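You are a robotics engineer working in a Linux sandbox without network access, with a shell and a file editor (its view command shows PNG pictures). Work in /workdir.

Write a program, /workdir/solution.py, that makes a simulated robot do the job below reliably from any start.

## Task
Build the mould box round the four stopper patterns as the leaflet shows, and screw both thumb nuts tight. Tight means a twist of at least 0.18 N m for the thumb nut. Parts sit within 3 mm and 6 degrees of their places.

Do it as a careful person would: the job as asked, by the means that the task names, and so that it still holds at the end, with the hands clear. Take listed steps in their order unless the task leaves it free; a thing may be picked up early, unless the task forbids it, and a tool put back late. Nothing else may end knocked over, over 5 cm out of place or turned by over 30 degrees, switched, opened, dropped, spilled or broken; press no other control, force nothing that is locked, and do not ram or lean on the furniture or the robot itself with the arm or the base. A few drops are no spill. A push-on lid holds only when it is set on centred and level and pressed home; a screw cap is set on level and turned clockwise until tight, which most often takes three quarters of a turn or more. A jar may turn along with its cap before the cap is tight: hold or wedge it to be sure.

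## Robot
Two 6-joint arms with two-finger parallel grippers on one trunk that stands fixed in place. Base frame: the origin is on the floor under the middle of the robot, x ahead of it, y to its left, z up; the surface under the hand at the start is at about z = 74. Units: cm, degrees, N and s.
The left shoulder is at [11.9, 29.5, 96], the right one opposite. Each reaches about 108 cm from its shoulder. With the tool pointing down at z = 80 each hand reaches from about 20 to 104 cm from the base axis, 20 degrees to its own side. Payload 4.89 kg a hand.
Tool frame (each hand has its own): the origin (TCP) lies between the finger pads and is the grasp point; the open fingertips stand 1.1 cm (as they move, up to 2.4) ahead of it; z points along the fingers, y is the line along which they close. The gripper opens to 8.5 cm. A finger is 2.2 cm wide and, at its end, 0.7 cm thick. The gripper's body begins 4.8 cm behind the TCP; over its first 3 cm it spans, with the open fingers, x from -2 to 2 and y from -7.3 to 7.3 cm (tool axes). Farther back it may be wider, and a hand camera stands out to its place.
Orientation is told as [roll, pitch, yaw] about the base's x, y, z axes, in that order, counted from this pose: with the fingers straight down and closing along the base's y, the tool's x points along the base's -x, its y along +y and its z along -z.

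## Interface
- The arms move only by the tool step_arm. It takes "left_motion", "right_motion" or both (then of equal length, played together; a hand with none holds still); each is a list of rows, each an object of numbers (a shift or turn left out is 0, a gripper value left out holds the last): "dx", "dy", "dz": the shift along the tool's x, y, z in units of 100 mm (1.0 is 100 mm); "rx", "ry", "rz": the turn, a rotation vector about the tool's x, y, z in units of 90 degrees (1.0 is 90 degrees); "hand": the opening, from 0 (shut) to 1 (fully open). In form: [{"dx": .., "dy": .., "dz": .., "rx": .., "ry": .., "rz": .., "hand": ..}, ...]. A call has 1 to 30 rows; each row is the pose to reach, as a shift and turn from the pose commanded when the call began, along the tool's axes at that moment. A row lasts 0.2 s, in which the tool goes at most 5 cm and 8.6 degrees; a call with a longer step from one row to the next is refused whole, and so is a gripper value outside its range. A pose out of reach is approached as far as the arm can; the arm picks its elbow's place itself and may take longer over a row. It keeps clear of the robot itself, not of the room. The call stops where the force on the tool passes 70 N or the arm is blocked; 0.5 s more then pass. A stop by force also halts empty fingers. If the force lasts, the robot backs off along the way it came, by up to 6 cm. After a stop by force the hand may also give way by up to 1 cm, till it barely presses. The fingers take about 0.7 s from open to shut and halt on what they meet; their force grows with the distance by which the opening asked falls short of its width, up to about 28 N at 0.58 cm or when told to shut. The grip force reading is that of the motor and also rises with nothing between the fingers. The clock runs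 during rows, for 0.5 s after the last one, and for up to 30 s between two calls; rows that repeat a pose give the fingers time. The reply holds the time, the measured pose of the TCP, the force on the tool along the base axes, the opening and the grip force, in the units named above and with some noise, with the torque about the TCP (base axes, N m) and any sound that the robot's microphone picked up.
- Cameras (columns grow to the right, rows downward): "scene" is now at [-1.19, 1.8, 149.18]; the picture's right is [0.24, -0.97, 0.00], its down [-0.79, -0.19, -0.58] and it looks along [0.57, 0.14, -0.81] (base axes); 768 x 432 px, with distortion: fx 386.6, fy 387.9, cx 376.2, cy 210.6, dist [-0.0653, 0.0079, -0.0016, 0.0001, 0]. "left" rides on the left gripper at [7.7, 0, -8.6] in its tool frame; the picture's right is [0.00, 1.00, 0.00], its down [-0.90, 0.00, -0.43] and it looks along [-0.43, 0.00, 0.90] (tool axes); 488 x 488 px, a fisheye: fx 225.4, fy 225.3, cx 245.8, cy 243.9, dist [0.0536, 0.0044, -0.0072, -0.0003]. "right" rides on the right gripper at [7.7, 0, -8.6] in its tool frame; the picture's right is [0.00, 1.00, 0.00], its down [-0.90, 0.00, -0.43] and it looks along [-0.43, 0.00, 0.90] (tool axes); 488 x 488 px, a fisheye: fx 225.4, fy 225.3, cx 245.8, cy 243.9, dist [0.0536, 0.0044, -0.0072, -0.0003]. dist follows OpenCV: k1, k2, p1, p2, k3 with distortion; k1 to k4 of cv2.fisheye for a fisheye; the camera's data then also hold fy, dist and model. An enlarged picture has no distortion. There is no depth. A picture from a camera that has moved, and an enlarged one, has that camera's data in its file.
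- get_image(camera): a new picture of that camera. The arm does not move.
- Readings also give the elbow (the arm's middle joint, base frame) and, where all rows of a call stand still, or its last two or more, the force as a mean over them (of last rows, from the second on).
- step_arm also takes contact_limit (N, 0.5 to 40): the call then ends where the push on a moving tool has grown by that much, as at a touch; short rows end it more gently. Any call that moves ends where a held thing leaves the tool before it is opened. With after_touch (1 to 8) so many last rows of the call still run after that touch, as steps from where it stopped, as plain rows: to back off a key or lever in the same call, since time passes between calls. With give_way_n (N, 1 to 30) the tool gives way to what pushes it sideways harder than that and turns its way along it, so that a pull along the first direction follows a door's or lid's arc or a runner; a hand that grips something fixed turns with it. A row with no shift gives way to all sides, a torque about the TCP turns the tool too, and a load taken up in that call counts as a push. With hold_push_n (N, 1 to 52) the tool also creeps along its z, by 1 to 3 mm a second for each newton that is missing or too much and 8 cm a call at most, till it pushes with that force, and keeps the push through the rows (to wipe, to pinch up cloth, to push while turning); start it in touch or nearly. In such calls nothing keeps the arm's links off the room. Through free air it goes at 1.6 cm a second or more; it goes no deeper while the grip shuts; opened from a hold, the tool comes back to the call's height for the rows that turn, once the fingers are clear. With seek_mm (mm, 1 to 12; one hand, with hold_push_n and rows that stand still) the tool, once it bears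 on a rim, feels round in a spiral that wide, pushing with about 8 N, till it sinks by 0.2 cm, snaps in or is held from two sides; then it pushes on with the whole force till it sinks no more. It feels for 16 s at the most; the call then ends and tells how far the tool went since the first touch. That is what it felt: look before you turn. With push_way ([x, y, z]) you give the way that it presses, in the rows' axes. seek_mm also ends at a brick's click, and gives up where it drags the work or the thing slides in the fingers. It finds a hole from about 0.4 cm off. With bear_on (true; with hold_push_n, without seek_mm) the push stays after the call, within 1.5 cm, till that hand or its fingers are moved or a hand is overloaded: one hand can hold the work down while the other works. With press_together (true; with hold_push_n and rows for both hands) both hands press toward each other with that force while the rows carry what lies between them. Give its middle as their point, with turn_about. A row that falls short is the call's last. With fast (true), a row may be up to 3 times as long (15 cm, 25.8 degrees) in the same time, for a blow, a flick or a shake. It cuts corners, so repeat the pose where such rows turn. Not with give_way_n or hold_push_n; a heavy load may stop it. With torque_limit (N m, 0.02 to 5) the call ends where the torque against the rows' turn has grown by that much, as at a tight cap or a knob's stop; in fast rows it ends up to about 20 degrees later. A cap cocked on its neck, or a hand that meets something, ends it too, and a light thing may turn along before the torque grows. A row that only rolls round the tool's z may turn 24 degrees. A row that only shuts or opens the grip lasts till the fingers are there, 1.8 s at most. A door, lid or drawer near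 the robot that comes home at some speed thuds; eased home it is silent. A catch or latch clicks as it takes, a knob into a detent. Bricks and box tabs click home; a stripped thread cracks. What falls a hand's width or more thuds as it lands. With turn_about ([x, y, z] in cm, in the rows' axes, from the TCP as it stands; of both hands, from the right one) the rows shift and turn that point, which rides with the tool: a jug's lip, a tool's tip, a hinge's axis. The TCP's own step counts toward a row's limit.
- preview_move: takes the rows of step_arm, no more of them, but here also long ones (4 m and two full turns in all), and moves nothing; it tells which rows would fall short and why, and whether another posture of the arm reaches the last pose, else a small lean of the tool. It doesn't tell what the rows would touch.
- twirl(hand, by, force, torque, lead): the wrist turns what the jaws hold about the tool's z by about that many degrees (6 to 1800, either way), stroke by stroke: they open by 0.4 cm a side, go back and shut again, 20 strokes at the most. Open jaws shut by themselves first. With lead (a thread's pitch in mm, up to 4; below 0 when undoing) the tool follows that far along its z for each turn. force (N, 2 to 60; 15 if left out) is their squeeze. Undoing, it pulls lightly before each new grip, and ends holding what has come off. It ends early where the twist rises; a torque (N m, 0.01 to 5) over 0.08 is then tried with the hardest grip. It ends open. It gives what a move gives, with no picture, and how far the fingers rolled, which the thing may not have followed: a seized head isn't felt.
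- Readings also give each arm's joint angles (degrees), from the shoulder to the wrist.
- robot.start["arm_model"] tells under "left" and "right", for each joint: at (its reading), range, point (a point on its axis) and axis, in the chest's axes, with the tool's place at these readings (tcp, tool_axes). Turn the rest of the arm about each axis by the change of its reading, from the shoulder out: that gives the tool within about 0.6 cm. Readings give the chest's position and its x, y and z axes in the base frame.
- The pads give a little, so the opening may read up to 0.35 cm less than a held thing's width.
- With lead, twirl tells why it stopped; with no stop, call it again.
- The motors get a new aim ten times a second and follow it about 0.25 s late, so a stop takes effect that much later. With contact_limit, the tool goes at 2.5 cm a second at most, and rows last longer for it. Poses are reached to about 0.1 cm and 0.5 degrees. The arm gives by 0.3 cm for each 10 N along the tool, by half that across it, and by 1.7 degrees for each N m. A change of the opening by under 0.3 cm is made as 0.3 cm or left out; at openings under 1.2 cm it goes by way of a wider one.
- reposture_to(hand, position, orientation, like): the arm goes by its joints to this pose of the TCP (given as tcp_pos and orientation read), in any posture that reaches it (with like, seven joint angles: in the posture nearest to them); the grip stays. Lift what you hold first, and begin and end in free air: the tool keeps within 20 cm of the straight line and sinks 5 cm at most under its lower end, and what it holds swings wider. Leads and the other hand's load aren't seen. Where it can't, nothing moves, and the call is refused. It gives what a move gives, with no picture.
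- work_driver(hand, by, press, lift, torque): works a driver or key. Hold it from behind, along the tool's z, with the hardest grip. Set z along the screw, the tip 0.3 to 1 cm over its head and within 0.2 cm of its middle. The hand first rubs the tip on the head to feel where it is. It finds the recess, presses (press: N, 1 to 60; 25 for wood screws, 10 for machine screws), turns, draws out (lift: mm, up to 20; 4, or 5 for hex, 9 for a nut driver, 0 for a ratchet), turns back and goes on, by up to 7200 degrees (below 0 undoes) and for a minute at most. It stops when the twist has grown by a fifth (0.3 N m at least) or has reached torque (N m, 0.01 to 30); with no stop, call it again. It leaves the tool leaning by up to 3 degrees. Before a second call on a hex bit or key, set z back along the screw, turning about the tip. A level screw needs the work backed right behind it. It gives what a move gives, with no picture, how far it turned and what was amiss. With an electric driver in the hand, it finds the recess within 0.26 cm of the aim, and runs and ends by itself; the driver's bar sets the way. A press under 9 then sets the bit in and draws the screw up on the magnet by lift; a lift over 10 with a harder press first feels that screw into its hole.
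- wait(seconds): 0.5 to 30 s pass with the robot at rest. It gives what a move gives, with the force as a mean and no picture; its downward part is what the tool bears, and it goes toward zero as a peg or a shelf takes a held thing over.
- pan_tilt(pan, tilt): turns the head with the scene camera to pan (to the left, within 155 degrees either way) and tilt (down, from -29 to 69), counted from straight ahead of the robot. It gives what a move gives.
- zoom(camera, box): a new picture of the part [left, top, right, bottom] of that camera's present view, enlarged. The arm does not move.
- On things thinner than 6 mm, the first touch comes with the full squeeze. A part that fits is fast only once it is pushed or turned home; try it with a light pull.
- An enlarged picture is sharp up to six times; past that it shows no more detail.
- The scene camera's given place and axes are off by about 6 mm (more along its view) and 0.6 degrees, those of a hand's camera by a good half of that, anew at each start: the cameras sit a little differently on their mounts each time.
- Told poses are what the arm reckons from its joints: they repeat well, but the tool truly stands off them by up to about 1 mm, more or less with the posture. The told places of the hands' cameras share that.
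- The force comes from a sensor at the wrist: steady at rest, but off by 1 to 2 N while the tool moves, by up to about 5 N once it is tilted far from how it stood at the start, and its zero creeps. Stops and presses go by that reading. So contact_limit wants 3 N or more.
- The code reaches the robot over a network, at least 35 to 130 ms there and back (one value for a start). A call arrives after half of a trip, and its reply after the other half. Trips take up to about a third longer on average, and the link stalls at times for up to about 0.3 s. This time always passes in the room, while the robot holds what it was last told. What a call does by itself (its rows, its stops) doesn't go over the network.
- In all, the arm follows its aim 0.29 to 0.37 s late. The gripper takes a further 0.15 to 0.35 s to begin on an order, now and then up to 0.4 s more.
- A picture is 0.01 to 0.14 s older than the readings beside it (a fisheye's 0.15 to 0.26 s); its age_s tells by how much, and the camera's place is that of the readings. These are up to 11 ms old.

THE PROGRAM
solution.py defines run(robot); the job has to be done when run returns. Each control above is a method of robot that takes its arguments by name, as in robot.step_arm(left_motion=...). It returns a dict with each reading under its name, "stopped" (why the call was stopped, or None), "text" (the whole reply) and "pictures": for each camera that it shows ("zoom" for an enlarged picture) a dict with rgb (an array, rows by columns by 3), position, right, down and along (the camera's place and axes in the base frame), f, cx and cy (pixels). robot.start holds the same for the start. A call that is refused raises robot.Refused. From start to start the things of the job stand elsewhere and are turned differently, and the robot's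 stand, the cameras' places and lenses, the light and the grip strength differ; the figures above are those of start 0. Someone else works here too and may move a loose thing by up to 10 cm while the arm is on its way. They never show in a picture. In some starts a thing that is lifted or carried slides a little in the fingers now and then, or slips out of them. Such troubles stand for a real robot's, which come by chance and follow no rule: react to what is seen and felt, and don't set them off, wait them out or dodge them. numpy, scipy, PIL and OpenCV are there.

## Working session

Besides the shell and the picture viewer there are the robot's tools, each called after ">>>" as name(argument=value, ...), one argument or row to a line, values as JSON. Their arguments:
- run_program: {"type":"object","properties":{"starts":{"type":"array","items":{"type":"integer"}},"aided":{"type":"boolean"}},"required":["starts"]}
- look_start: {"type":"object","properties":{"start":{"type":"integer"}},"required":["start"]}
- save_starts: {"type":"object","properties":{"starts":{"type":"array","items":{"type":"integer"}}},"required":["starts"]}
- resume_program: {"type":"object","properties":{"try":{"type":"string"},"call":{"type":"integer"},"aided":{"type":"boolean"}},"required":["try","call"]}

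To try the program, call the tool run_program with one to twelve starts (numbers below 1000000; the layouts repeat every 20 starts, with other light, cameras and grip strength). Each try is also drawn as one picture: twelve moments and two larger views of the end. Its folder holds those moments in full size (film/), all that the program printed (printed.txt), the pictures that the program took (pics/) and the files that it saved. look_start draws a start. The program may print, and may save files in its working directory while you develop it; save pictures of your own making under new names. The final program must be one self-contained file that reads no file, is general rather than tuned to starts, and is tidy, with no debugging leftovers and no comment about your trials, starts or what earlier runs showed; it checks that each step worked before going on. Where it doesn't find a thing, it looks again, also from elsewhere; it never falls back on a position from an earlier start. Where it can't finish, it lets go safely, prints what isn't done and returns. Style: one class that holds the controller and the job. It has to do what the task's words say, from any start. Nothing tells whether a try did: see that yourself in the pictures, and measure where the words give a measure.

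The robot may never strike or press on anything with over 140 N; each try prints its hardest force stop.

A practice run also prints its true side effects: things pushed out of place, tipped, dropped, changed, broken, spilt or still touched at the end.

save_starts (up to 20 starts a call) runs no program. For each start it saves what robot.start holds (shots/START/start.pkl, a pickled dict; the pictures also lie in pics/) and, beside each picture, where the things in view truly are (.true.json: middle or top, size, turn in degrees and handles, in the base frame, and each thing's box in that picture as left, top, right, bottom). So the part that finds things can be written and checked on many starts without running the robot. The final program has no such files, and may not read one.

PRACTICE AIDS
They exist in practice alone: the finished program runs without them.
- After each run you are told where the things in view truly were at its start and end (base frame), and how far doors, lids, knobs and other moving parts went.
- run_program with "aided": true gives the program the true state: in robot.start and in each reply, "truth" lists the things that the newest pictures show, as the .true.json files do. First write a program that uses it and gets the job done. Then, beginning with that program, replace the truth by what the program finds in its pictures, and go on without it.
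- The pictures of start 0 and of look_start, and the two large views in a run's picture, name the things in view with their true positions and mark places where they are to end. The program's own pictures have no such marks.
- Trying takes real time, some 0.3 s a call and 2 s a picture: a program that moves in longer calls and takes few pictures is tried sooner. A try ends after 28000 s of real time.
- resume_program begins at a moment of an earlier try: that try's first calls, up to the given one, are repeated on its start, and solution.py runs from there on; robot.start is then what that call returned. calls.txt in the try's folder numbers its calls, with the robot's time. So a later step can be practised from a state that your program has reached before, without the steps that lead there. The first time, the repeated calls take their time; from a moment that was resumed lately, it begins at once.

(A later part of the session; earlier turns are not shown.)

View /workdir/view/a.png

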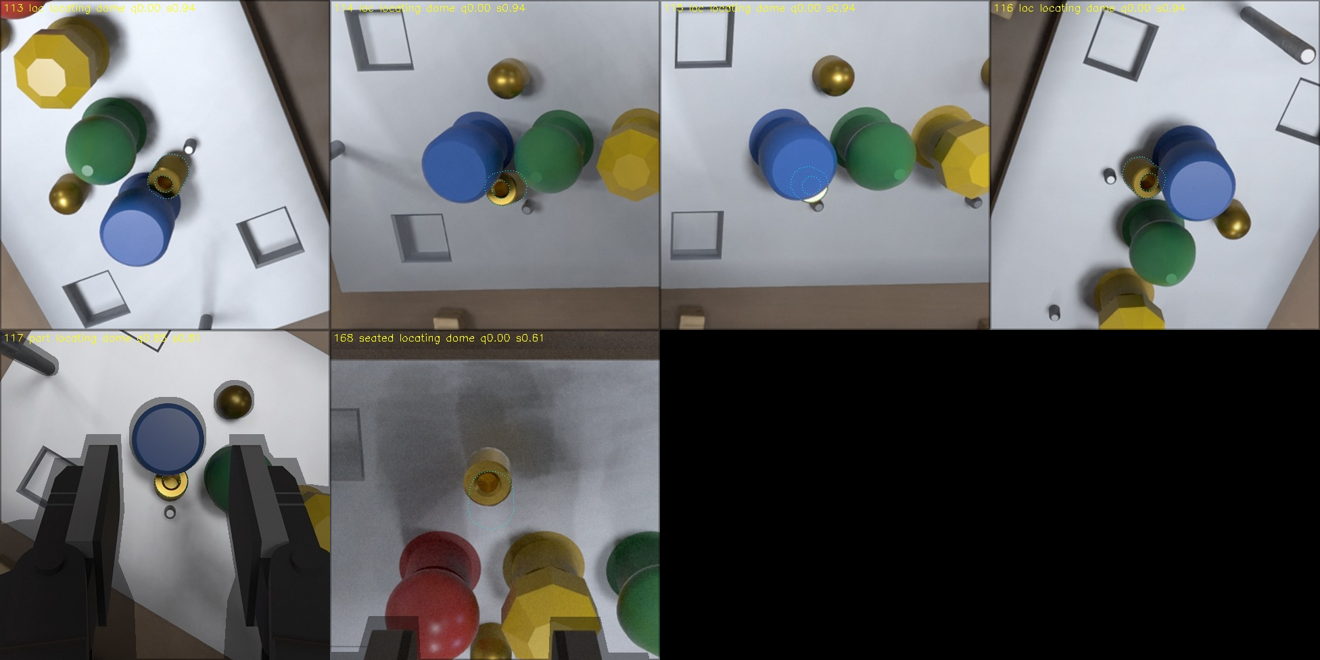

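```bash
cd /workdir && wc -l src/*.py && cat build.sh && cat src/a_core.py
```

```text
  1293 src/a_core.py
   840 src/b_job.py
    57 src/dev.py
  2190 total
#!/bin/bash
# build.sh [final | path/to/experiment.py]
cd /workdir
if [ "$1" = final ]; then cat src/a_core.py src/b_job.py | grep -v '# DEV$' > solution.py
else cat src/a_core.py src/b_job.py src/dev.py $1 > solution.py; fi
python -c "import ast;ast.parse(open('solution.py').read())" && python -m pyflakes solution.py 2>/dev/null | head
"""Builds the mould box of the leaflet with two arms and their hand cameras.

Lengths are in cm and angles in degrees. A pose is a 4 x 4 matrix. A part's own
frame has its origin in the middle of its foot and z upward, as it is built in.
"""
import re
from collections import Counter
from functools import lru_cache
from itertools import combinations, product, takewhile
from types import SimpleNamespace

import cv2
import numpy as np
from scipy import ndimage
from scipy.optimize import least_squares
from scipy.spatial import ConvexHull
from scipy.spatial.transform import Rotation

# ---------------------------------------------------------------------- geometry

UP = np.array([0.0, 0.0, 1.0])
TOOL_DOWN = np.diag([-1.0, 1.0, -1.0])


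def turn(vector):
    return Rotation.from_rotvec(np.asarray(vector, float), degrees=True).as_matrix()


def turn_vector(matrix):
    return Rotation.from_matrix(matrix[:3, :3]).as_rotvec(degrees=True)


def pose(place=(0, 0, 0), axes=np.eye(3)):
    matrix = np.eye(4)
    matrix[:3, :3], matrix[:3, 3] = axes, place
    return matrix


def upright(x, y, z, yaw=0.0):
    return pose((x, y, z), turn((0, 0, yaw)))


def nudge(step):
    """The pose of a shift (first three numbers) and a rotation vector (last three)."""
    return pose(step[:3], turn(step[3:]))


def step_of(frame):
    return np.r_[frame[:3, 3], turn_vector(frame)]


def rigid(frame):
    """The pose without the rounding errors that its axes have gathered."""
    return nudge(step_of(frame))


def raised(frame, height):
    return pose(height * UP) @ frame


def inverse(frame):
    return pose(-frame[:3, :3].T @ frame[:3, 3], frame[:3, :3].T)


def carry(frame, points):
    return np.asarray(points, float) @ frame[:3, :3].T + frame[:3, 3]


def yaw_of(frame):
    return np.degrees(np.arctan2(frame[1, 0], frame[0, 0]))


def tilt_of(frame):
    return np.degrees(np.arccos(np.clip(frame[2, 2], -1, 1)))


def wrap(angle, period=360.0):
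    return (angle + period / 2) % period - period / 2


def gap(first, second):
    """The distance of two poses, seen from above."""
    return float(np.hypot(*(first[:2, 3] - second[:2, 3])))


def circle(radius, z, x=0.0, y=0.0, count=40):
    angle = np.linspace(0, 2 * np.pi, count, endpoint=False)
    return np.c_[x + radius * np.cos(angle), y + radius * np.sin(angle), np.full(count, z)]


def rectangle(half_x, half_y, z, x=0.0, y=0.0):
    return np.array([(x + i * half_x, y + j * half_y, z)
                     for i, j in ((1, 1), (-1, 1), (-1, -1), (1, -1))], float)


def lathe(profile, x=0.0, y=0.0, count=40):
    """The corners of a convex body of revolution, from its (radius, z) profile."""
    return np.vstack([circle(radius, z, x, y, count) for radius, z in profile])


def block(half_x, half_y, low, high, x=0.0, y=0.0, bevel=0.0):
    levels = [(0, low), (0, high)] if not bevel else [
        (bevel, low), (0, low + bevel), (0, high - bevel), (bevel, high)]
    return np.vstack([rectangle(half_x - cut, half_y - cut, z, x, y) for cut, z in levels])


# ---------------------------------------------------------------------- the kit

TABLE = 74.0
DECK = 1.8                          # the top of the base plate, over its foot
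QUARTERS = ((1, 1), (-1, 1), (-1, -1), (1, -1))
RING_X = (-5.1, -1.7, 1.7, 5.1)
DOME_PINS = [(3.4 * i, 2.72 * j) for i, j in QUARTERS]
POCKET_X, POCKET_Y, POCKET_DEPTH = 8.5, 4.2, 1.0
POCKETS = [(POCKET_X * i, POCKET_Y * j) for i, j in QUARTERS]
STUD_X, STUD_TOP = 11.2, 9.7
WALL_HEIGHT, BAR_HEIGHT = 6.0, 1.0
SHANK = lathe([(1.06, 0), (1.06, 1.9)])


def shape(name, colour, solids, marks=(), bores=(), fold=0, foot=0.0, pinch=(0, 0, 0), rests=(0, 87), tilts=None):
    """A kind of part: convex solids, closed lines on its top and bottom faces, and bores as (radius, x).

    After fold degrees it looks the same again (0 if round), and it is laid out foot cm over
    the table. pinch tells how wide it is where it is gripped, how high up that is, and how
    far the fingertips reach past there. rests are the tilts at which it may be laid on the table,
    and tilts (about its x and y) those at which it is looked for after a fall."""
    corners = np.vstack(solids)
    half, height = np.abs(corners[:, :2]).max(0), corners[:, 2].max()
    bores = [[circle(radius, z, x) for z in (0, height)] for radius, x in bores]
    return SimpleNamespace(name=name, colour=colour, solids=solids, corners=corners, bores=bores, fold=fold,
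                           marks=list(marks) + sum(bores, []), foot=foot, half=half, height=height, rests=rests,
                           tilts=tilts or [(tilt, 0) for tilt in range(0, 91 if fold >= 90 else 181, 30)],
                           width=pinch[0], waist=pinch[1], bite=pinch[2], size=max(half[0], height / 2),
                           flat=fold == 180, ends_alike=fold >= 90)


def wall(name, half, pinch):
    return shape(name, "white", [block(half, 0.205, 0, WALL_HEIGHT)], fold=180, foot=0.5, pinch=pinch, rests=(0, 90),
                 marks=[rectangle(half, 0.205, z) for z in (0, WALL_HEIGHT)], tilts=[(0, 0), (45, 0), (90, 0)])


def octagon(profile):
    return lathe(profile, count=8) @ turn((0, 0, 22.5))


PLATE = shape("base plate", "white", [block(12.785, 6.78, DECK - 0.01, DECK)], fold=180, marks=(
    [circle(1.33, DECK, x) for x in RING_X] + [rectangle(1.15, 1.15, DECK, x, y) for x, y in POCKETS]))
STUDS = shape("studs", "white", [lathe([(0.3, DECK), (0.3, STUD_TOP)], i * STUD_X, count=12) for i in (-1, 1)])
PINS = shape("pins", "white", [lathe([(0.3, DECK), (0.3, DECK + 1.05)], x, count=12) for x in RING_X]
             + [lathe([(0.26, DECK), (0.26, DECK + 0.7)], x, y, count=12) for x, y in DOME_PINS])
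PATTERNS = {
    "red": shape("ball pattern", "red", pinch=(2.72, 3.05, 1.1), solids=[SHANK, lathe(
        [(1.38 * np.sin(a), 3.05 + 1.38 * np.cos(a)) for a in np.linspace(0.05, 2.6, 16)])]),
    "yellow": shape("faceted pattern", "yellow", pinch=(2.6, 3.05, 1.1), fold=45, marks=[octagon([(0.71, 4.45)])],
                    solids=[SHANK, octagon([(1.0, 1.9), (1.43, 2.53), (1.43, 3.59), (0.71, 4.45)])],
                    rests=(0, 87, 180)),
    "green": shape("pointed pattern", "green", pinch=(2.62, 2.7, 1.1), solids=[SHANK, lathe(
        [(1.0, 1.9), (1.23, 2.15), (1.32, 2.6), (1.2, 3.2), (0.95, 3.8), (0.18, 5.03)])]),
    "blue": shape("drum pattern", "blue", pinch=(2.68, 2.8, 1.1), rests=(0, 87, 180), solids=[SHANK, lathe(
        [(1.06, 1.85), (1.35, 2.0), (1.35, 3.52), (1.16, 3.91)])]),
}
DOME = shape("locating dome", "yellow", pinch=(1.38, 0.75, 0.45), rests=(0, 90, 180),
             tilts=[(0, 0), (90, 0), (180, 0)], marks=[circle(0.375, 0)],
             solids=[lathe([(0.68, 0)] + [(0.68 * np.cos(a), 1.19 + 0.58 * np.sin(a))
                                          for a in np.linspace(0, 1.5, 7)])])
POST = shape("corner post", "black", pinch=(2.0, 5.7, 1.2), fold=90, rests=(0, 90), solids=[
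    block(0.5, 0.5, 0, 7.0)] + [block(0.375, 0.375, 0, 7.0, 0.625 * i, 0.625 * j, bevel=0.15) for i, j in QUARTERS])
LONG_WALL = wall("long wall", 7.91, pinch=(0.4, 4.9, 1.1))
SHORT_WALL = wall("short wall", 3.61, pinch=(0.4, 5.3, 0.7))
WALLS = (LONG_WALL, SHORT_WALL)
BAR = shape("clamp bar", "blue", [block(12.79, 1.405, 0, BAR_HEIGHT)], pinch=(2.8, 0.5, 0.8), fold=180, foot=1.2,
            bores=((0.7, 0), (0.48, -STUD_X), (0.48, STUD_X)), rests=(0, 90),
            tilts=[(0, 0), (90, 0), (0, 10), (0, 22), (60, 15)])
NUT = shape("thumb nut", "yellow", pinch=(2.72, 0.9, 0.55), rests=(0, 90, 180),
            marks=[circle(0.44, 1.39), circle(0.75, 0)],
            solids=[lathe([(0.75, 0), (0.75, 0.39)]), lathe([(1.41, 0.39), (1.41, 1.32), (1.34, 1.39)])])
FUNNEL = shape("funnel", "orange", pinch=(4.38, 3.75, 1.0), rests=(0, 62, 88, 180), marks=[circle(2.07, 4.24)],
               solids=[lathe([(0.51, 0), (0.51, 1.3)]), lathe([(0.7, 1.3), (2.2, 3.23), (2.2, 4.24)])])
STAND = shape("bar stand", "wood", [block(7.5, 0.6, -1.2, -0.4)] + [block(0.6, 2.6, -1.2, 0, x) for x in (-7.5, 7.5)])
RACK = shape("rack", "wood", [block(10.0, 6.4, -0.5, 1.4)])
SLOTS = [(LONG_WALL, 0, 4.4), (LONG_WALL, 0, 0), (SHORT_WALL, -4.8, -4.4), (SHORT_WALL, 4.8, -4.4)]
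RACKED = shape("racked walls", "white", [kind.corners + (x, y, 0) for kind, x, y in SLOTS], fold=180, foot=0.5)
LOOSE_KINDS = [BAR, FUNNEL, *PATTERNS.values(), NUT, POST, DOME]


def placed(kind, frame):
    return [carry(frame, solid) for solid in kind.solids]


def solids_of(things):
    return [solid for kind, frame in things for solid in placed(kind, frame)]


def middle_of(kind, frame):
    return carry(frame, (0, 0, kind.height / 2))


def heights(kind, frame):
    return carry(frame, kind.corners)[:, 2]


def turned(kind, vector):
    """A turn about the part's middle, in its own frame."""
    return pose((0, 0, kind.height / 2), turn(vector)) @ pose((0, 0, -kind.height / 2))


def on_table(kind, frame):
    return raised(frame, TABLE - heights(kind, frame).min())


def levelled(kind, frame):
    """The pose, turned about the part's middle till its axis is plumb or the nearest of its flat sides is level."""
    axis, middle = np.abs(frame[2, :3]).argmax() if kind.ends_alike else 2, middle_of(kind, frame)
    swing, _ = Rotation.align_vectors(UP, np.copysign(1, frame[2, axis]) * frame[:3, axis])
    return pose(middle, swing.as_matrix()) @ pose(-middle) @ frame


def spins(kind):
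    """The turns of a part's frame that leave its shape as it is."""
    flips = [pose(), turned(kind, (180, 0, 0))][:1 + kind.ends_alike]
    return [flip @ upright(0, 0, 0, angle) for flip, angle in product(flips, range(0, 360, kind.fold or 15))]


def is_home(kind, place, frame):
    """Whether a part's pose is within the allowed distance and tilt of its place. A nut need not be run down yet."""
    off = (middle_of(kind, place) - middle_of(kind, frame)) * (1, 1, 0.55 if kind is NUT else 1)
    return np.linalg.norm(off) < 0.28 and tilt_of(inverse(place) @ frame) < 5


def leaflet(colours):
    """The seats on the plate for each of the leaflet's steps, given the colours of the plate's rings.

    A seat's pose is that of the gripped part, with the fingers closing along its y. It may
    be turned by the turns. The part is caught depth cm over it, the hand keeps aside of
    the part's axis by that much along the plate's y, and it may lean if it is roomy."""
    def seat(kind, x, y, z, depth, yaw=0.0, turns=(0, 180), aside=0.0, roomy=False):
        return SimpleNamespace(kind=kind, pose=upright(x, y, z, yaw), depth=depth, turns=turns,
                               aside=aside, roomy=roomy, filled=False)

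    rim = DECK + WALL_HEIGHT
    top = rim + BAR_HEIGHT
    return [[seat(PATTERNS[colour], x, 0, DECK, 1.05, 22.5 * (colour == "yellow"))
             for colour, x in zip(colours, RING_X)],
            [seat(DOME, x, y, DECK, 0.7, 90, aside=0.4 * np.sign(y)) for x, y in DOME_PINS],
            [seat(POST, x, y, DECK - POCKET_DEPTH, POCKET_DEPTH, turns=range(0, 360, 90)) for x, y in POCKETS],
            [seat(LONG_WALL, 0, i * POCKET_Y, DECK, WALL_HEIGHT, roomy=True) for i in (-1, 1)]
            + [seat(SHORT_WALL, i * POCKET_X, 0, DECK, WALL_HEIGHT, 90, roomy=True) for i in (-1, 1)],
            [seat(BAR, 0, 0, rim, STUD_TOP - rim, roomy=True)],
            [seat(NUT, i * STUD_X, 0, top, STUD_TOP - top, turns=range(0, 360, 30)) for i in (-1, 1)],
            [seat(FUNNEL, 0, 0, top - 1.3, 1.3, turns=range(0, 360, 30), roomy=True)]]


# ---------------------------------------------------------------------- the arms

SIDES = {"left": 1, "right": -1}
WIDE_OPEN = 8.5
GAPE = 1.4          # how much wider than a part the fingers open
MOUNT = pose((7.68, 0, -8.555), turn((0, -25.54, 0)) @ turn((0, 0, 90)))     # a hand's camera, as told


def other_side(side):
    return "left" if side == "right" else "right"


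def tip_reach(opening):
    """How far the fingertips stand ahead of the TCP."""
    return float(np.interp(opening, (0.5, 1.45, 2.65, 4.43, 6.05, 8.53), (2.44, 2.42, 2.38, 2.19, 1.87, 1.07)))


def finger_solids(opening):
    """Pads, their backs and the linkages, in the tool frame."""
    tip, inner, solids = tip_reach(opening), opening / 2, []
    for side in (-1, 1):
        linkage = [(1.5, inner, tip - 3.8), (1.5, inner + 1.4, tip - 3.7), (1.3, inner + 3.3, tip - 4.3),
                   (1.9, inner / 2, -3.6), (1.3, 7.0, -7.0), (1.5, 6.8, -8.2), (2.0, 0.5, -8.2)]
        solids += [block(1.1, 0.35, tip - 3.8, tip, y=side * (inner + 0.35)),
                   block(0.8, 0.35, tip - 4.2, tip - 0.6, y=side * (inner + 1.05)),
                   np.array([(i * x, side * y, z) for x, y, z in linkage for i in (-1, 1)])]
    return solids


PALM = block(1.5, 2.0, -8.0, -4.6)
HAND_BODY = [PALM, lathe([(3.8, -22.0), (3.8, -10.0)], count=12),
             block(1.3, 1.8, -12.0, -8.2, x=-4.3), block(1.8, 1.4, -12.0, -8.2, x=8.1)]


def edge_points(solid, spacing=1.0):
    """Points along the edges of a convex solid."""
    edges = {tuple(sorted(pair)) for face in ConvexHull(solid).simplices for pair in combinations(face, 2)}
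    points = np.vstack([np.linspace(solid[i], solid[j], int(np.linalg.norm(solid[i] - solid[j]) / spacing) + 2)
                        for i, j in edges])
    return points[np.unique(np.round(points / (0.6 * spacing)), axis=0, return_index=True)[1]]


@lru_cache(maxsize=None)
def hand_points(opening):
    return np.vstack([edge_points(solid, 0.9) for solid in finger_solids(opening)]
                     + [edge_points(solid, 2.5) for solid in HAND_BODY])


def box_points(low, high, spacing):
    """Points all over the faces of a box."""
    grid = np.array(list(product(*(np.linspace(a, b, int(np.ceil((b - a) / spacing)) + 1) for a, b in zip(low, high)))))
    return grid[(np.isclose(grid, low) | np.isclose(grid, high)).any(1)]


@lru_cache(maxsize=None)
def pad_points(opening):
    """Points all over the pads and their backs, in the tool frame."""
    solids = finger_solids(opening)
    return np.vstack([box_points(solid.min(0), solid.max(0), 0.55) for solid in solids[:2] + solids[3:5]])


def hand_pose(place, yaw, lean=0.0):
    """The tool pointing down, with its fingertips swung ahead about their closing line by lean."""
    return pose(place, turn((0, 0, yaw)) @ turn((0, -lean, 0)) @ TOOL_DOWN)


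def posture(side, tool):
    """How the arm stands with the tool at a pose: what is left of its reach and of its wrist's
    roll, the tool's yaw counted on from the arm's heading, and the wrist's joints."""
    shoulder = np.array([6.0, 42.0 * SIDES[side], 96.0])
< truncated lines 335-1043 >
... """The planes round the solids near a point, and where each solid's begin. They take in what lies under it.

    The plate and the rack are set a little lower, since the fingertips may come down on them."""
    sets = []
    for kind, frame in things:
        for solid in placed(kind, raised(frame, -0.2 * (kind in (PLATE, RACK)))):
            if np.linalg.norm(solid - point, axis=1).min() < radius or kind.size > 3.5:
                planes = ConvexHull(np.vstack([solid, solid * (1, 1, 0)])).equations
                sets.append(planes[np.unique(np.round(6 * planes[:, :3]), axis=0, return_index=True)[1]])
    return np.vstack(sets), np.cumsum([0] + [len(planes) for planes in sets[:-1]])


def depth_clear(bounds, points):
    """How far the points keep off the solids within some facets, below 0 if they are inside one."""
    planes, starts = bounds
    return np.maximum.reduceat(planes[:, :3] @ points.T + planes[:, 3:], starts).min()


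def drag_ways(kind, frame, bounds, ranges, unknown):
    """The level shifts that take a wall clear of everything, without running it into anything on the way."""
    body = carry(frame, box_points(kind.corners.min(0), kind.corners.max(0), 0.55))
    flat = on_table(kind, levelled(kind, frame))
    rim = carry(flat, box_points(kind.corners.min(0), kind.corners.max(0), 1.0))
    touch = min(depth_clear(bounds, body), 0) - 0.1
    for way in circle(1, 0, count=24) @ turn((0, 0, -yaw_of(frame))):
        for length in range(1, 24):
            if depth_clear(bounds, body + length * way) < touch or (
                    length > 1 and clearance(unknown, body + length * way).min() < 0):
                break
            if clearance(ranges, rim + length * way).min() > 2.3 and length > 2:
                yield length * way
                break


def arm_clearance(ranges, side, tool, points):
    """How far the wrist and the points (tool frame) keep off the things in a relief, and the hand off the table."""
    joints, spread = posture(side, tool).joints, carry(tool, points)
    return min(clearance(ranges, spread).min(), clearance(ranges, joints).min() - 6,
               spread[points[:, 2] < -3, 2].min() - TABLE, joints[:, 2].min() - 6 - TABLE)


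def best_route(ranges, side, start, goal, points):
    """The lowest route on which the points (tool frame) pass over all loose things and keep off the rest."""
    floor = max(TABLE + 11.4 - (points @ tool[2, :3]).min() for tool in (start, goal))
    routes = []
    for lift, back in product((0, 3, 7, 12, 18), (0, 8, 20)):
        path = route(side, start, goal, max(floor, min(start[2, 3], goal[2, 3])) + lift, back)
        rooms = np.array([arm_clearance(ranges, side, tool, points) for tool in path])
        routes.append((5 * (np.maximum(2.5 - rooms, 0) ** 3).sum() + lift / 10 + back / 10, path))
        if rooms.min() > 2.0:
            break
    return min(routes, key=lambda option: option[0])[1]


def make_view(picture, tone, opening, correction):
    """A picture with its camera, its colours against the table's tone and the hand masked out."""
    told = camera_pose(picture)
    log = np.log(cv2.GaussianBlur(picture["rgb"].astype(np.float32), (0, 0), 0.9) + 6)
    tones = (log[..., 0] - log[..., 1] - float(tone[0]) + 0.19, log[..., 2] - log[..., 1] - float(tone[1]) - 0.18,
             log[..., 1] - float(tone[2]))
    view = SimpleNamespace(told=told, sight=inverse(told @ nudge(correction)), tool=told @ inverse(MOUNT),
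                           focal=picture["f"], centre=np.array([picture["cx"], picture["cy"]]) - 0.5,
                           rgb=picture["rgb"], light=np.exp(tone[2]), tones=tones, scores={},
                           free=np.pad(np.ones(np.subtract(log.shape[:2], 4), np.float32), 2))
    return hide(view, [carry(view.tool, solid) for solid in finger_solids(opening) + [PALM]])


def camera_pose(picture):
    left, _, right = np.linalg.svd(np.array([picture[axis] for axis in ("right", "down", "along")]).T)
    return pose(picture["position"], left @ right)


def find_parts(views, wanted, taken):
    """The loose parts that the views show outside the taken solids, the likeliest of each kind first."""
    bare = colour_map(views, "table", [TABLE])
    parts, where = [], ~footprint(taken, 0.5)
    for kind in LOOSE_KINDS:
        found = []
        for frame in candidates(views, kind, wanted[kind.name] + 6, where) if wanted[kind.name] else []:
            quality, frame = confirm(views, kind, frame)
            solids = placed(kind, frame)
            around = footprint(solids, 3.0) & ~footprint(solids, 1.0)
            quality *= 0.5 + 0.5 * ramp(bare[around].sum() / max(around.sum(), 1), 0.1, 0.45)
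            if quality > 0.3:
                found.append(SimpleNamespace(kind=kind, pose=frame, quality=quality))
        found.sort(key=lambda part: -part.quality)
        for part in found[:wanted[kind.name]]:
            where &= ~footprint(placed(kind, part.pose), 0.7)
            parts.append(part)
        for view in views:
            view.scores.pop(kind.colour, None)
    return parts


def find_rack(views, taken):
    """The rack, as a list of its kind and pose, and the walls in its slots. Both are empty if it is not seen."""
    fits = []
    for frame, yaw in product(candidates(views, RACKED, 2, ~footprint(taken, 5.0)), (0, 180)):
        frame = frame @ upright(0, 0, 0, yaw)
        near = [view for view in views if match(view, RACKED, frame, 0.1)]
        for search in (0.8, 0.3):
            frame, support = fit(near, RACKED, frame, (0.5, 0.5, 0, 0, 0, 3), search)
        fits.append((support, frame))
    support, frame = max(fits, key=lambda option: option[0], default=(0, None))
    if support < 0.5:
        return [], []
    return [(RACK, frame)], [SimpleNamespace(kind=kind, pose=frame @ pose((x, y, 0))) for kind, x, y in SLOTS]


def search_cells(views, known, height):
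    """For each colour of the kit, the cells where a fallen part may lie and nothing else has its colour.

    The table's near edge is left out, since the floor beyond it looks like a wall of the box."""
    views, cells = [hide(view, known) for view in views], {}
    low = (ndimage.minimum_filter(height, 9) < 3) & ((height == 0).cumsum(0) > 5 / CELL)
    for colour in {kind.colour for kind in LOOSE_KINDS + [LONG_WALL]}:
        shown = np.max([colour_map(views, colour, [TABLE + z], least=2) for z in (0.3, 1.5, 3, 4.5)], axis=0)
        foreign = ndimage.binary_dilation((shown > 0.6) & (height > 0), iterations=3)
        cells[colour] = low & ~foreign
        for view in views:
            view.scores.pop(colour)
    return cells


def patches(views, kind, count, where, tops):
    """The points at which the views best agree on a patch of a part's colour and size."""
    levels, reach = np.arange(0.7, 10, 1.4), min(kind.size, 4.0) / CELL
    evidence = np.array([colour_map(views, kind.colour, [TABLE + z], least=2.5) for z in levels])
    inner, outer = (ndimage.gaussian_filter(evidence, (0, width, width)) for width in (0.6 * reach, 1.8 * reach))
    borne = levels[:, None, None] < ndimage.maximum_filter(tops, int(2 * reach)) + kind.size + 0.7
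    stack = (inner - outer) * borne * where
    response = stack.max(0)
    peaks = np.argwhere((response == ndimage.maximum_filter(response, int(2 * reach) + 3)) & (response > 0.02))
    return [np.array([MAP_X[i], MAP_Y[j], TABLE + levels[stack[:, i, j].argmax()]])
            for i, j in sorted(peaks, key=lambda peak: -response[tuple(peak)])[:count]]


def triangulate(views, kind, frame, slack):
    """How well the views show the part turned as in the pose, and the pose shifted to where their rays meet."""
    curvature, qualities = 0.002 * np.eye(3), []
    pull = curvature @ middle_of(kind, frame)
    for view in views:
        hit = match(view, kind, frame, slack)
        if hit and hit[0] > 0:
            eye = inverse(view.sight)[:3, 3]
            ray = middle_of(kind, hit[1]) - eye
            across = hit[0] ** 2 * (np.eye(3) - np.outer(ray, ray) / (ray @ ray))
            curvature, pull = curvature + across, pull + across @ eye
            qualities.append(hit[0])
    shift = np.linalg.solve(curvature, pull) - middle_of(kind, frame)
    return sum(qualities) / max(len(views), 1), pose(shift) @ frame


def lying_poses(views, kind, point):
    """The poses near a point, each at another tilt, in which a part's silhouette fits the views best."""
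    slack, poses = 1.2 + kind.size / 3, []
    for tilt in kind.tilts:
        level = not tilt[1] and tilt[0] in (0, 180)
        period = kind.fold if level else 180 if kind.ends_alike and tilt == (90, 0) else 360
        trials = [triangulate(views, kind, pose(point, turn((0, 0, yaw)) @ turn((*tilt, 0)))
                              @ pose((0, 0, -kind.height / 2)), slack)
                  for yaw in np.arange(0, period or 1, min(50 / kind.size, 15))]
        best = max(range(len(trials)), key=lambda index: trials[index][0])
        poses.append(trials[best])
        if period == 360:
            poses.append(trials[(best + len(trials) // 2) % len(trials)])
    return [frame for quality, frame in sorted(poses, key=lambda option: -option[0])[:6] if quality > 0.05]


def panel_poses(view, kind):
    """The poses in which a wall's face would fill one of the smooth white patches of a view."""
    steep = np.hypot(*np.gradient(cv2.GaussianBlur(view.tones[2], (0, 0), 0.8)))
    face, poses = rectangle(kind.half[0], kind.height / 2, 0), []
    for limit in (0.008, 0.016, 0.04):
        smooth = ndimage.binary_opening((steep < limit) & (colour_score(view, "white") > 0.2), iterations=2)
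        labels, _ = ndimage.label(smooth)
        for label in np.flatnonzero(np.bincount(labels[smooth]) > 500):
            patch = ndimage.binary_dilation(labels == label, iterations=2)
            corners = cv2.approxPolyN(cv2.convexHull(np.argwhere(patch)[:, ::-1].astype(np.float32)), 4)
            if patch.sum() < 0.7 * cv2.contourArea(corners) or corners.size < 8:
                continue
            for first in (0, 1):
                rays = (np.roll(corners.reshape(4, 2), first, 0) - view.centre) / view.focal
                _, turns, places, misses = cv2.solvePnPGeneric(face, rays, np.eye(3), None, flags=cv2.SOLVEPNP_IPPE)
                for vector, place, miss in zip(turns, places, np.ravel(misses)):
                    frame = (inverse(view.sight) @ pose(place.ravel(), turn(np.degrees(vector.ravel())))
                             @ pose((0, kind.height / 2, 0), turn((90, 0, 0))))
                    poses += [frame] * int(miss * place[2, 0] < 0.5)
    return poses


def nearest_views(views, place):
    """The four nearest of the views that show a place on the table."""
    ring = circle(2, TABLE + 1, *place[:2])
    showing = [view for view in views if pick_pixels(view.free, project(view, ring)[None]).any()]
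    return sorted(showing, key=lambda view: np.linalg.norm(inverse(view.sight)[:3, 3] - ring[0]))[:4]


def agreement(view, kind, frame):
    """The share of a part's edges that one view bears out."""
    points, _, edges, weight = find_edges(view, kind, frame, 2.5)
    near = np.linalg.norm(edges - project(view, carry(frame, points)), axis=1) < 1.5
    return (near & (weight > 0)).sum() / max(len(points), 8 * kind.size + 4)


def rate(views, kind, frame, solids, reach, sway=10):
    """Fits a guess at a fallen part to the nearest views, and scores how well edges and colour agree.

    It may be off by reach along its length, and by sway in its tilt. A part is likelier to lie level.
    A dome that stands on its head has the outline of an upright one that hovers."""
    middle, spread = middle_of(kind, frame), (0.6, 0.6, 0.6, sway, sway, 10)
    near = [hide_nearer(view, solids, middle) for view in nearest_views(views, middle)]
    for search in (1.4, 0.7)[not kind.flat:]:
        frame, _ = fit(near, kind, frame, spread, search, base_axes=True)
    if heights(kind, frame).min() < TABLE + 0.3:
        frame, spread = on_table(kind, frame), (0.3, 0.3, 0.03, sway / 2, sway / 2, 5)
    frame, support = fit_along(near, kind, frame, spread, reach, base_axes=True)
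    support = min(support, sorted([0, 0] + [agreement(view, kind, frame) for view in near])[-2])
    shown = [hit[0] for hit in (match(view, kind, frame, 0.05) for view in near) if hit]
    support, quality = (support, np.mean(shown)) if shown else (0.65 * support, 0)
    score = (support if kind in WALLS else 0.65 * support + 0.5 * min(quality, 0.7)) + 0.05 * (not sway)
    if kind is DOME and tilt_of(frame) < 30:
        score -= 0.15 * ramp(min(abs(frame[2, 3] - TABLE - ground) for ground in (0, DECK)), 0.2, 0.4)
    dev.log("   rest", kind.name, middle_of(kind, frame), "tilt", tilt_of(frame), "yaw", yaw_of(frame), "q", quality, "sup", support, "score", score)  # DEV
    return SimpleNamespace(score=score, pose=frame)


def distinct(kind, finds):
    """The finds, the best first, without those that lie about where a better one does."""
    kept = []
    for find in sorted(finds, key=lambda find: -find.score):
        if all(np.linalg.norm(middle_of(kind, find.pose) - middle_of(kind, other.pose)) > 1.2 for other in kept):
            kept.append(find)
    return kept


def locate(views, kind, where, height, known, guesses):
    """Where the views may show a fallen part, the likeliest find first.

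    It has to lie within the cells given, on the table or on what stands there: the known things
    (each a kind and a pose) and those of the map of heights."""
    def possible(frame, play):
        aloft = heights(kind, frame).min() - TABLE
        return (where[cells_of(middle_of(kind, frame)[None])][0]
                and -play < aloft < tops[footprint(placed(kind, frame), CELL)].max(initial=0) + play)

    solids, tops = solids_of(known), tops_of(height, solids_of(known))
    alike = solids_of([(other, frame) for other, frame in known if other.colour == kind.colour and other is not PLATE])
    views = [hide(view, alike) for view in views]
    trials = candidates(views, kind, 2, where) if kind.flat else []
    for point in patches(views, kind, 2 if kind.flat else 5, where, tops):
        trials += lying_poses(nearest_views(views, point), kind, point)
    for view in views if kind in WALLS else ():
        trials += panel_poses(view, kind)
    trials = guesses + [frame for frame in trials if possible(frame, 3.0)]
    finds = distinct(kind, [rate(views, kind, frame, solids, 0) for frame in trials])
    angles = (0, kind.fold / 3, -kind.fold / 3) if kind.fold in (45, 90) else [0]
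    for find in finds[:3]:
        finds += [rate(views, kind, find.pose @ upright(0, 0, 0, angle), solids, 3) for angle in angles]
        finds.append(rate(views, kind, levelled(kind, find.pose), solids, 3, sway=0))
    alike = [SimpleNamespace(score=9, pose=frame) for other, frame in known if other is kind]
    return distinct(kind, alike + [find for find in finds if possible(find.pose, 0.7)])[len(alike):]
```

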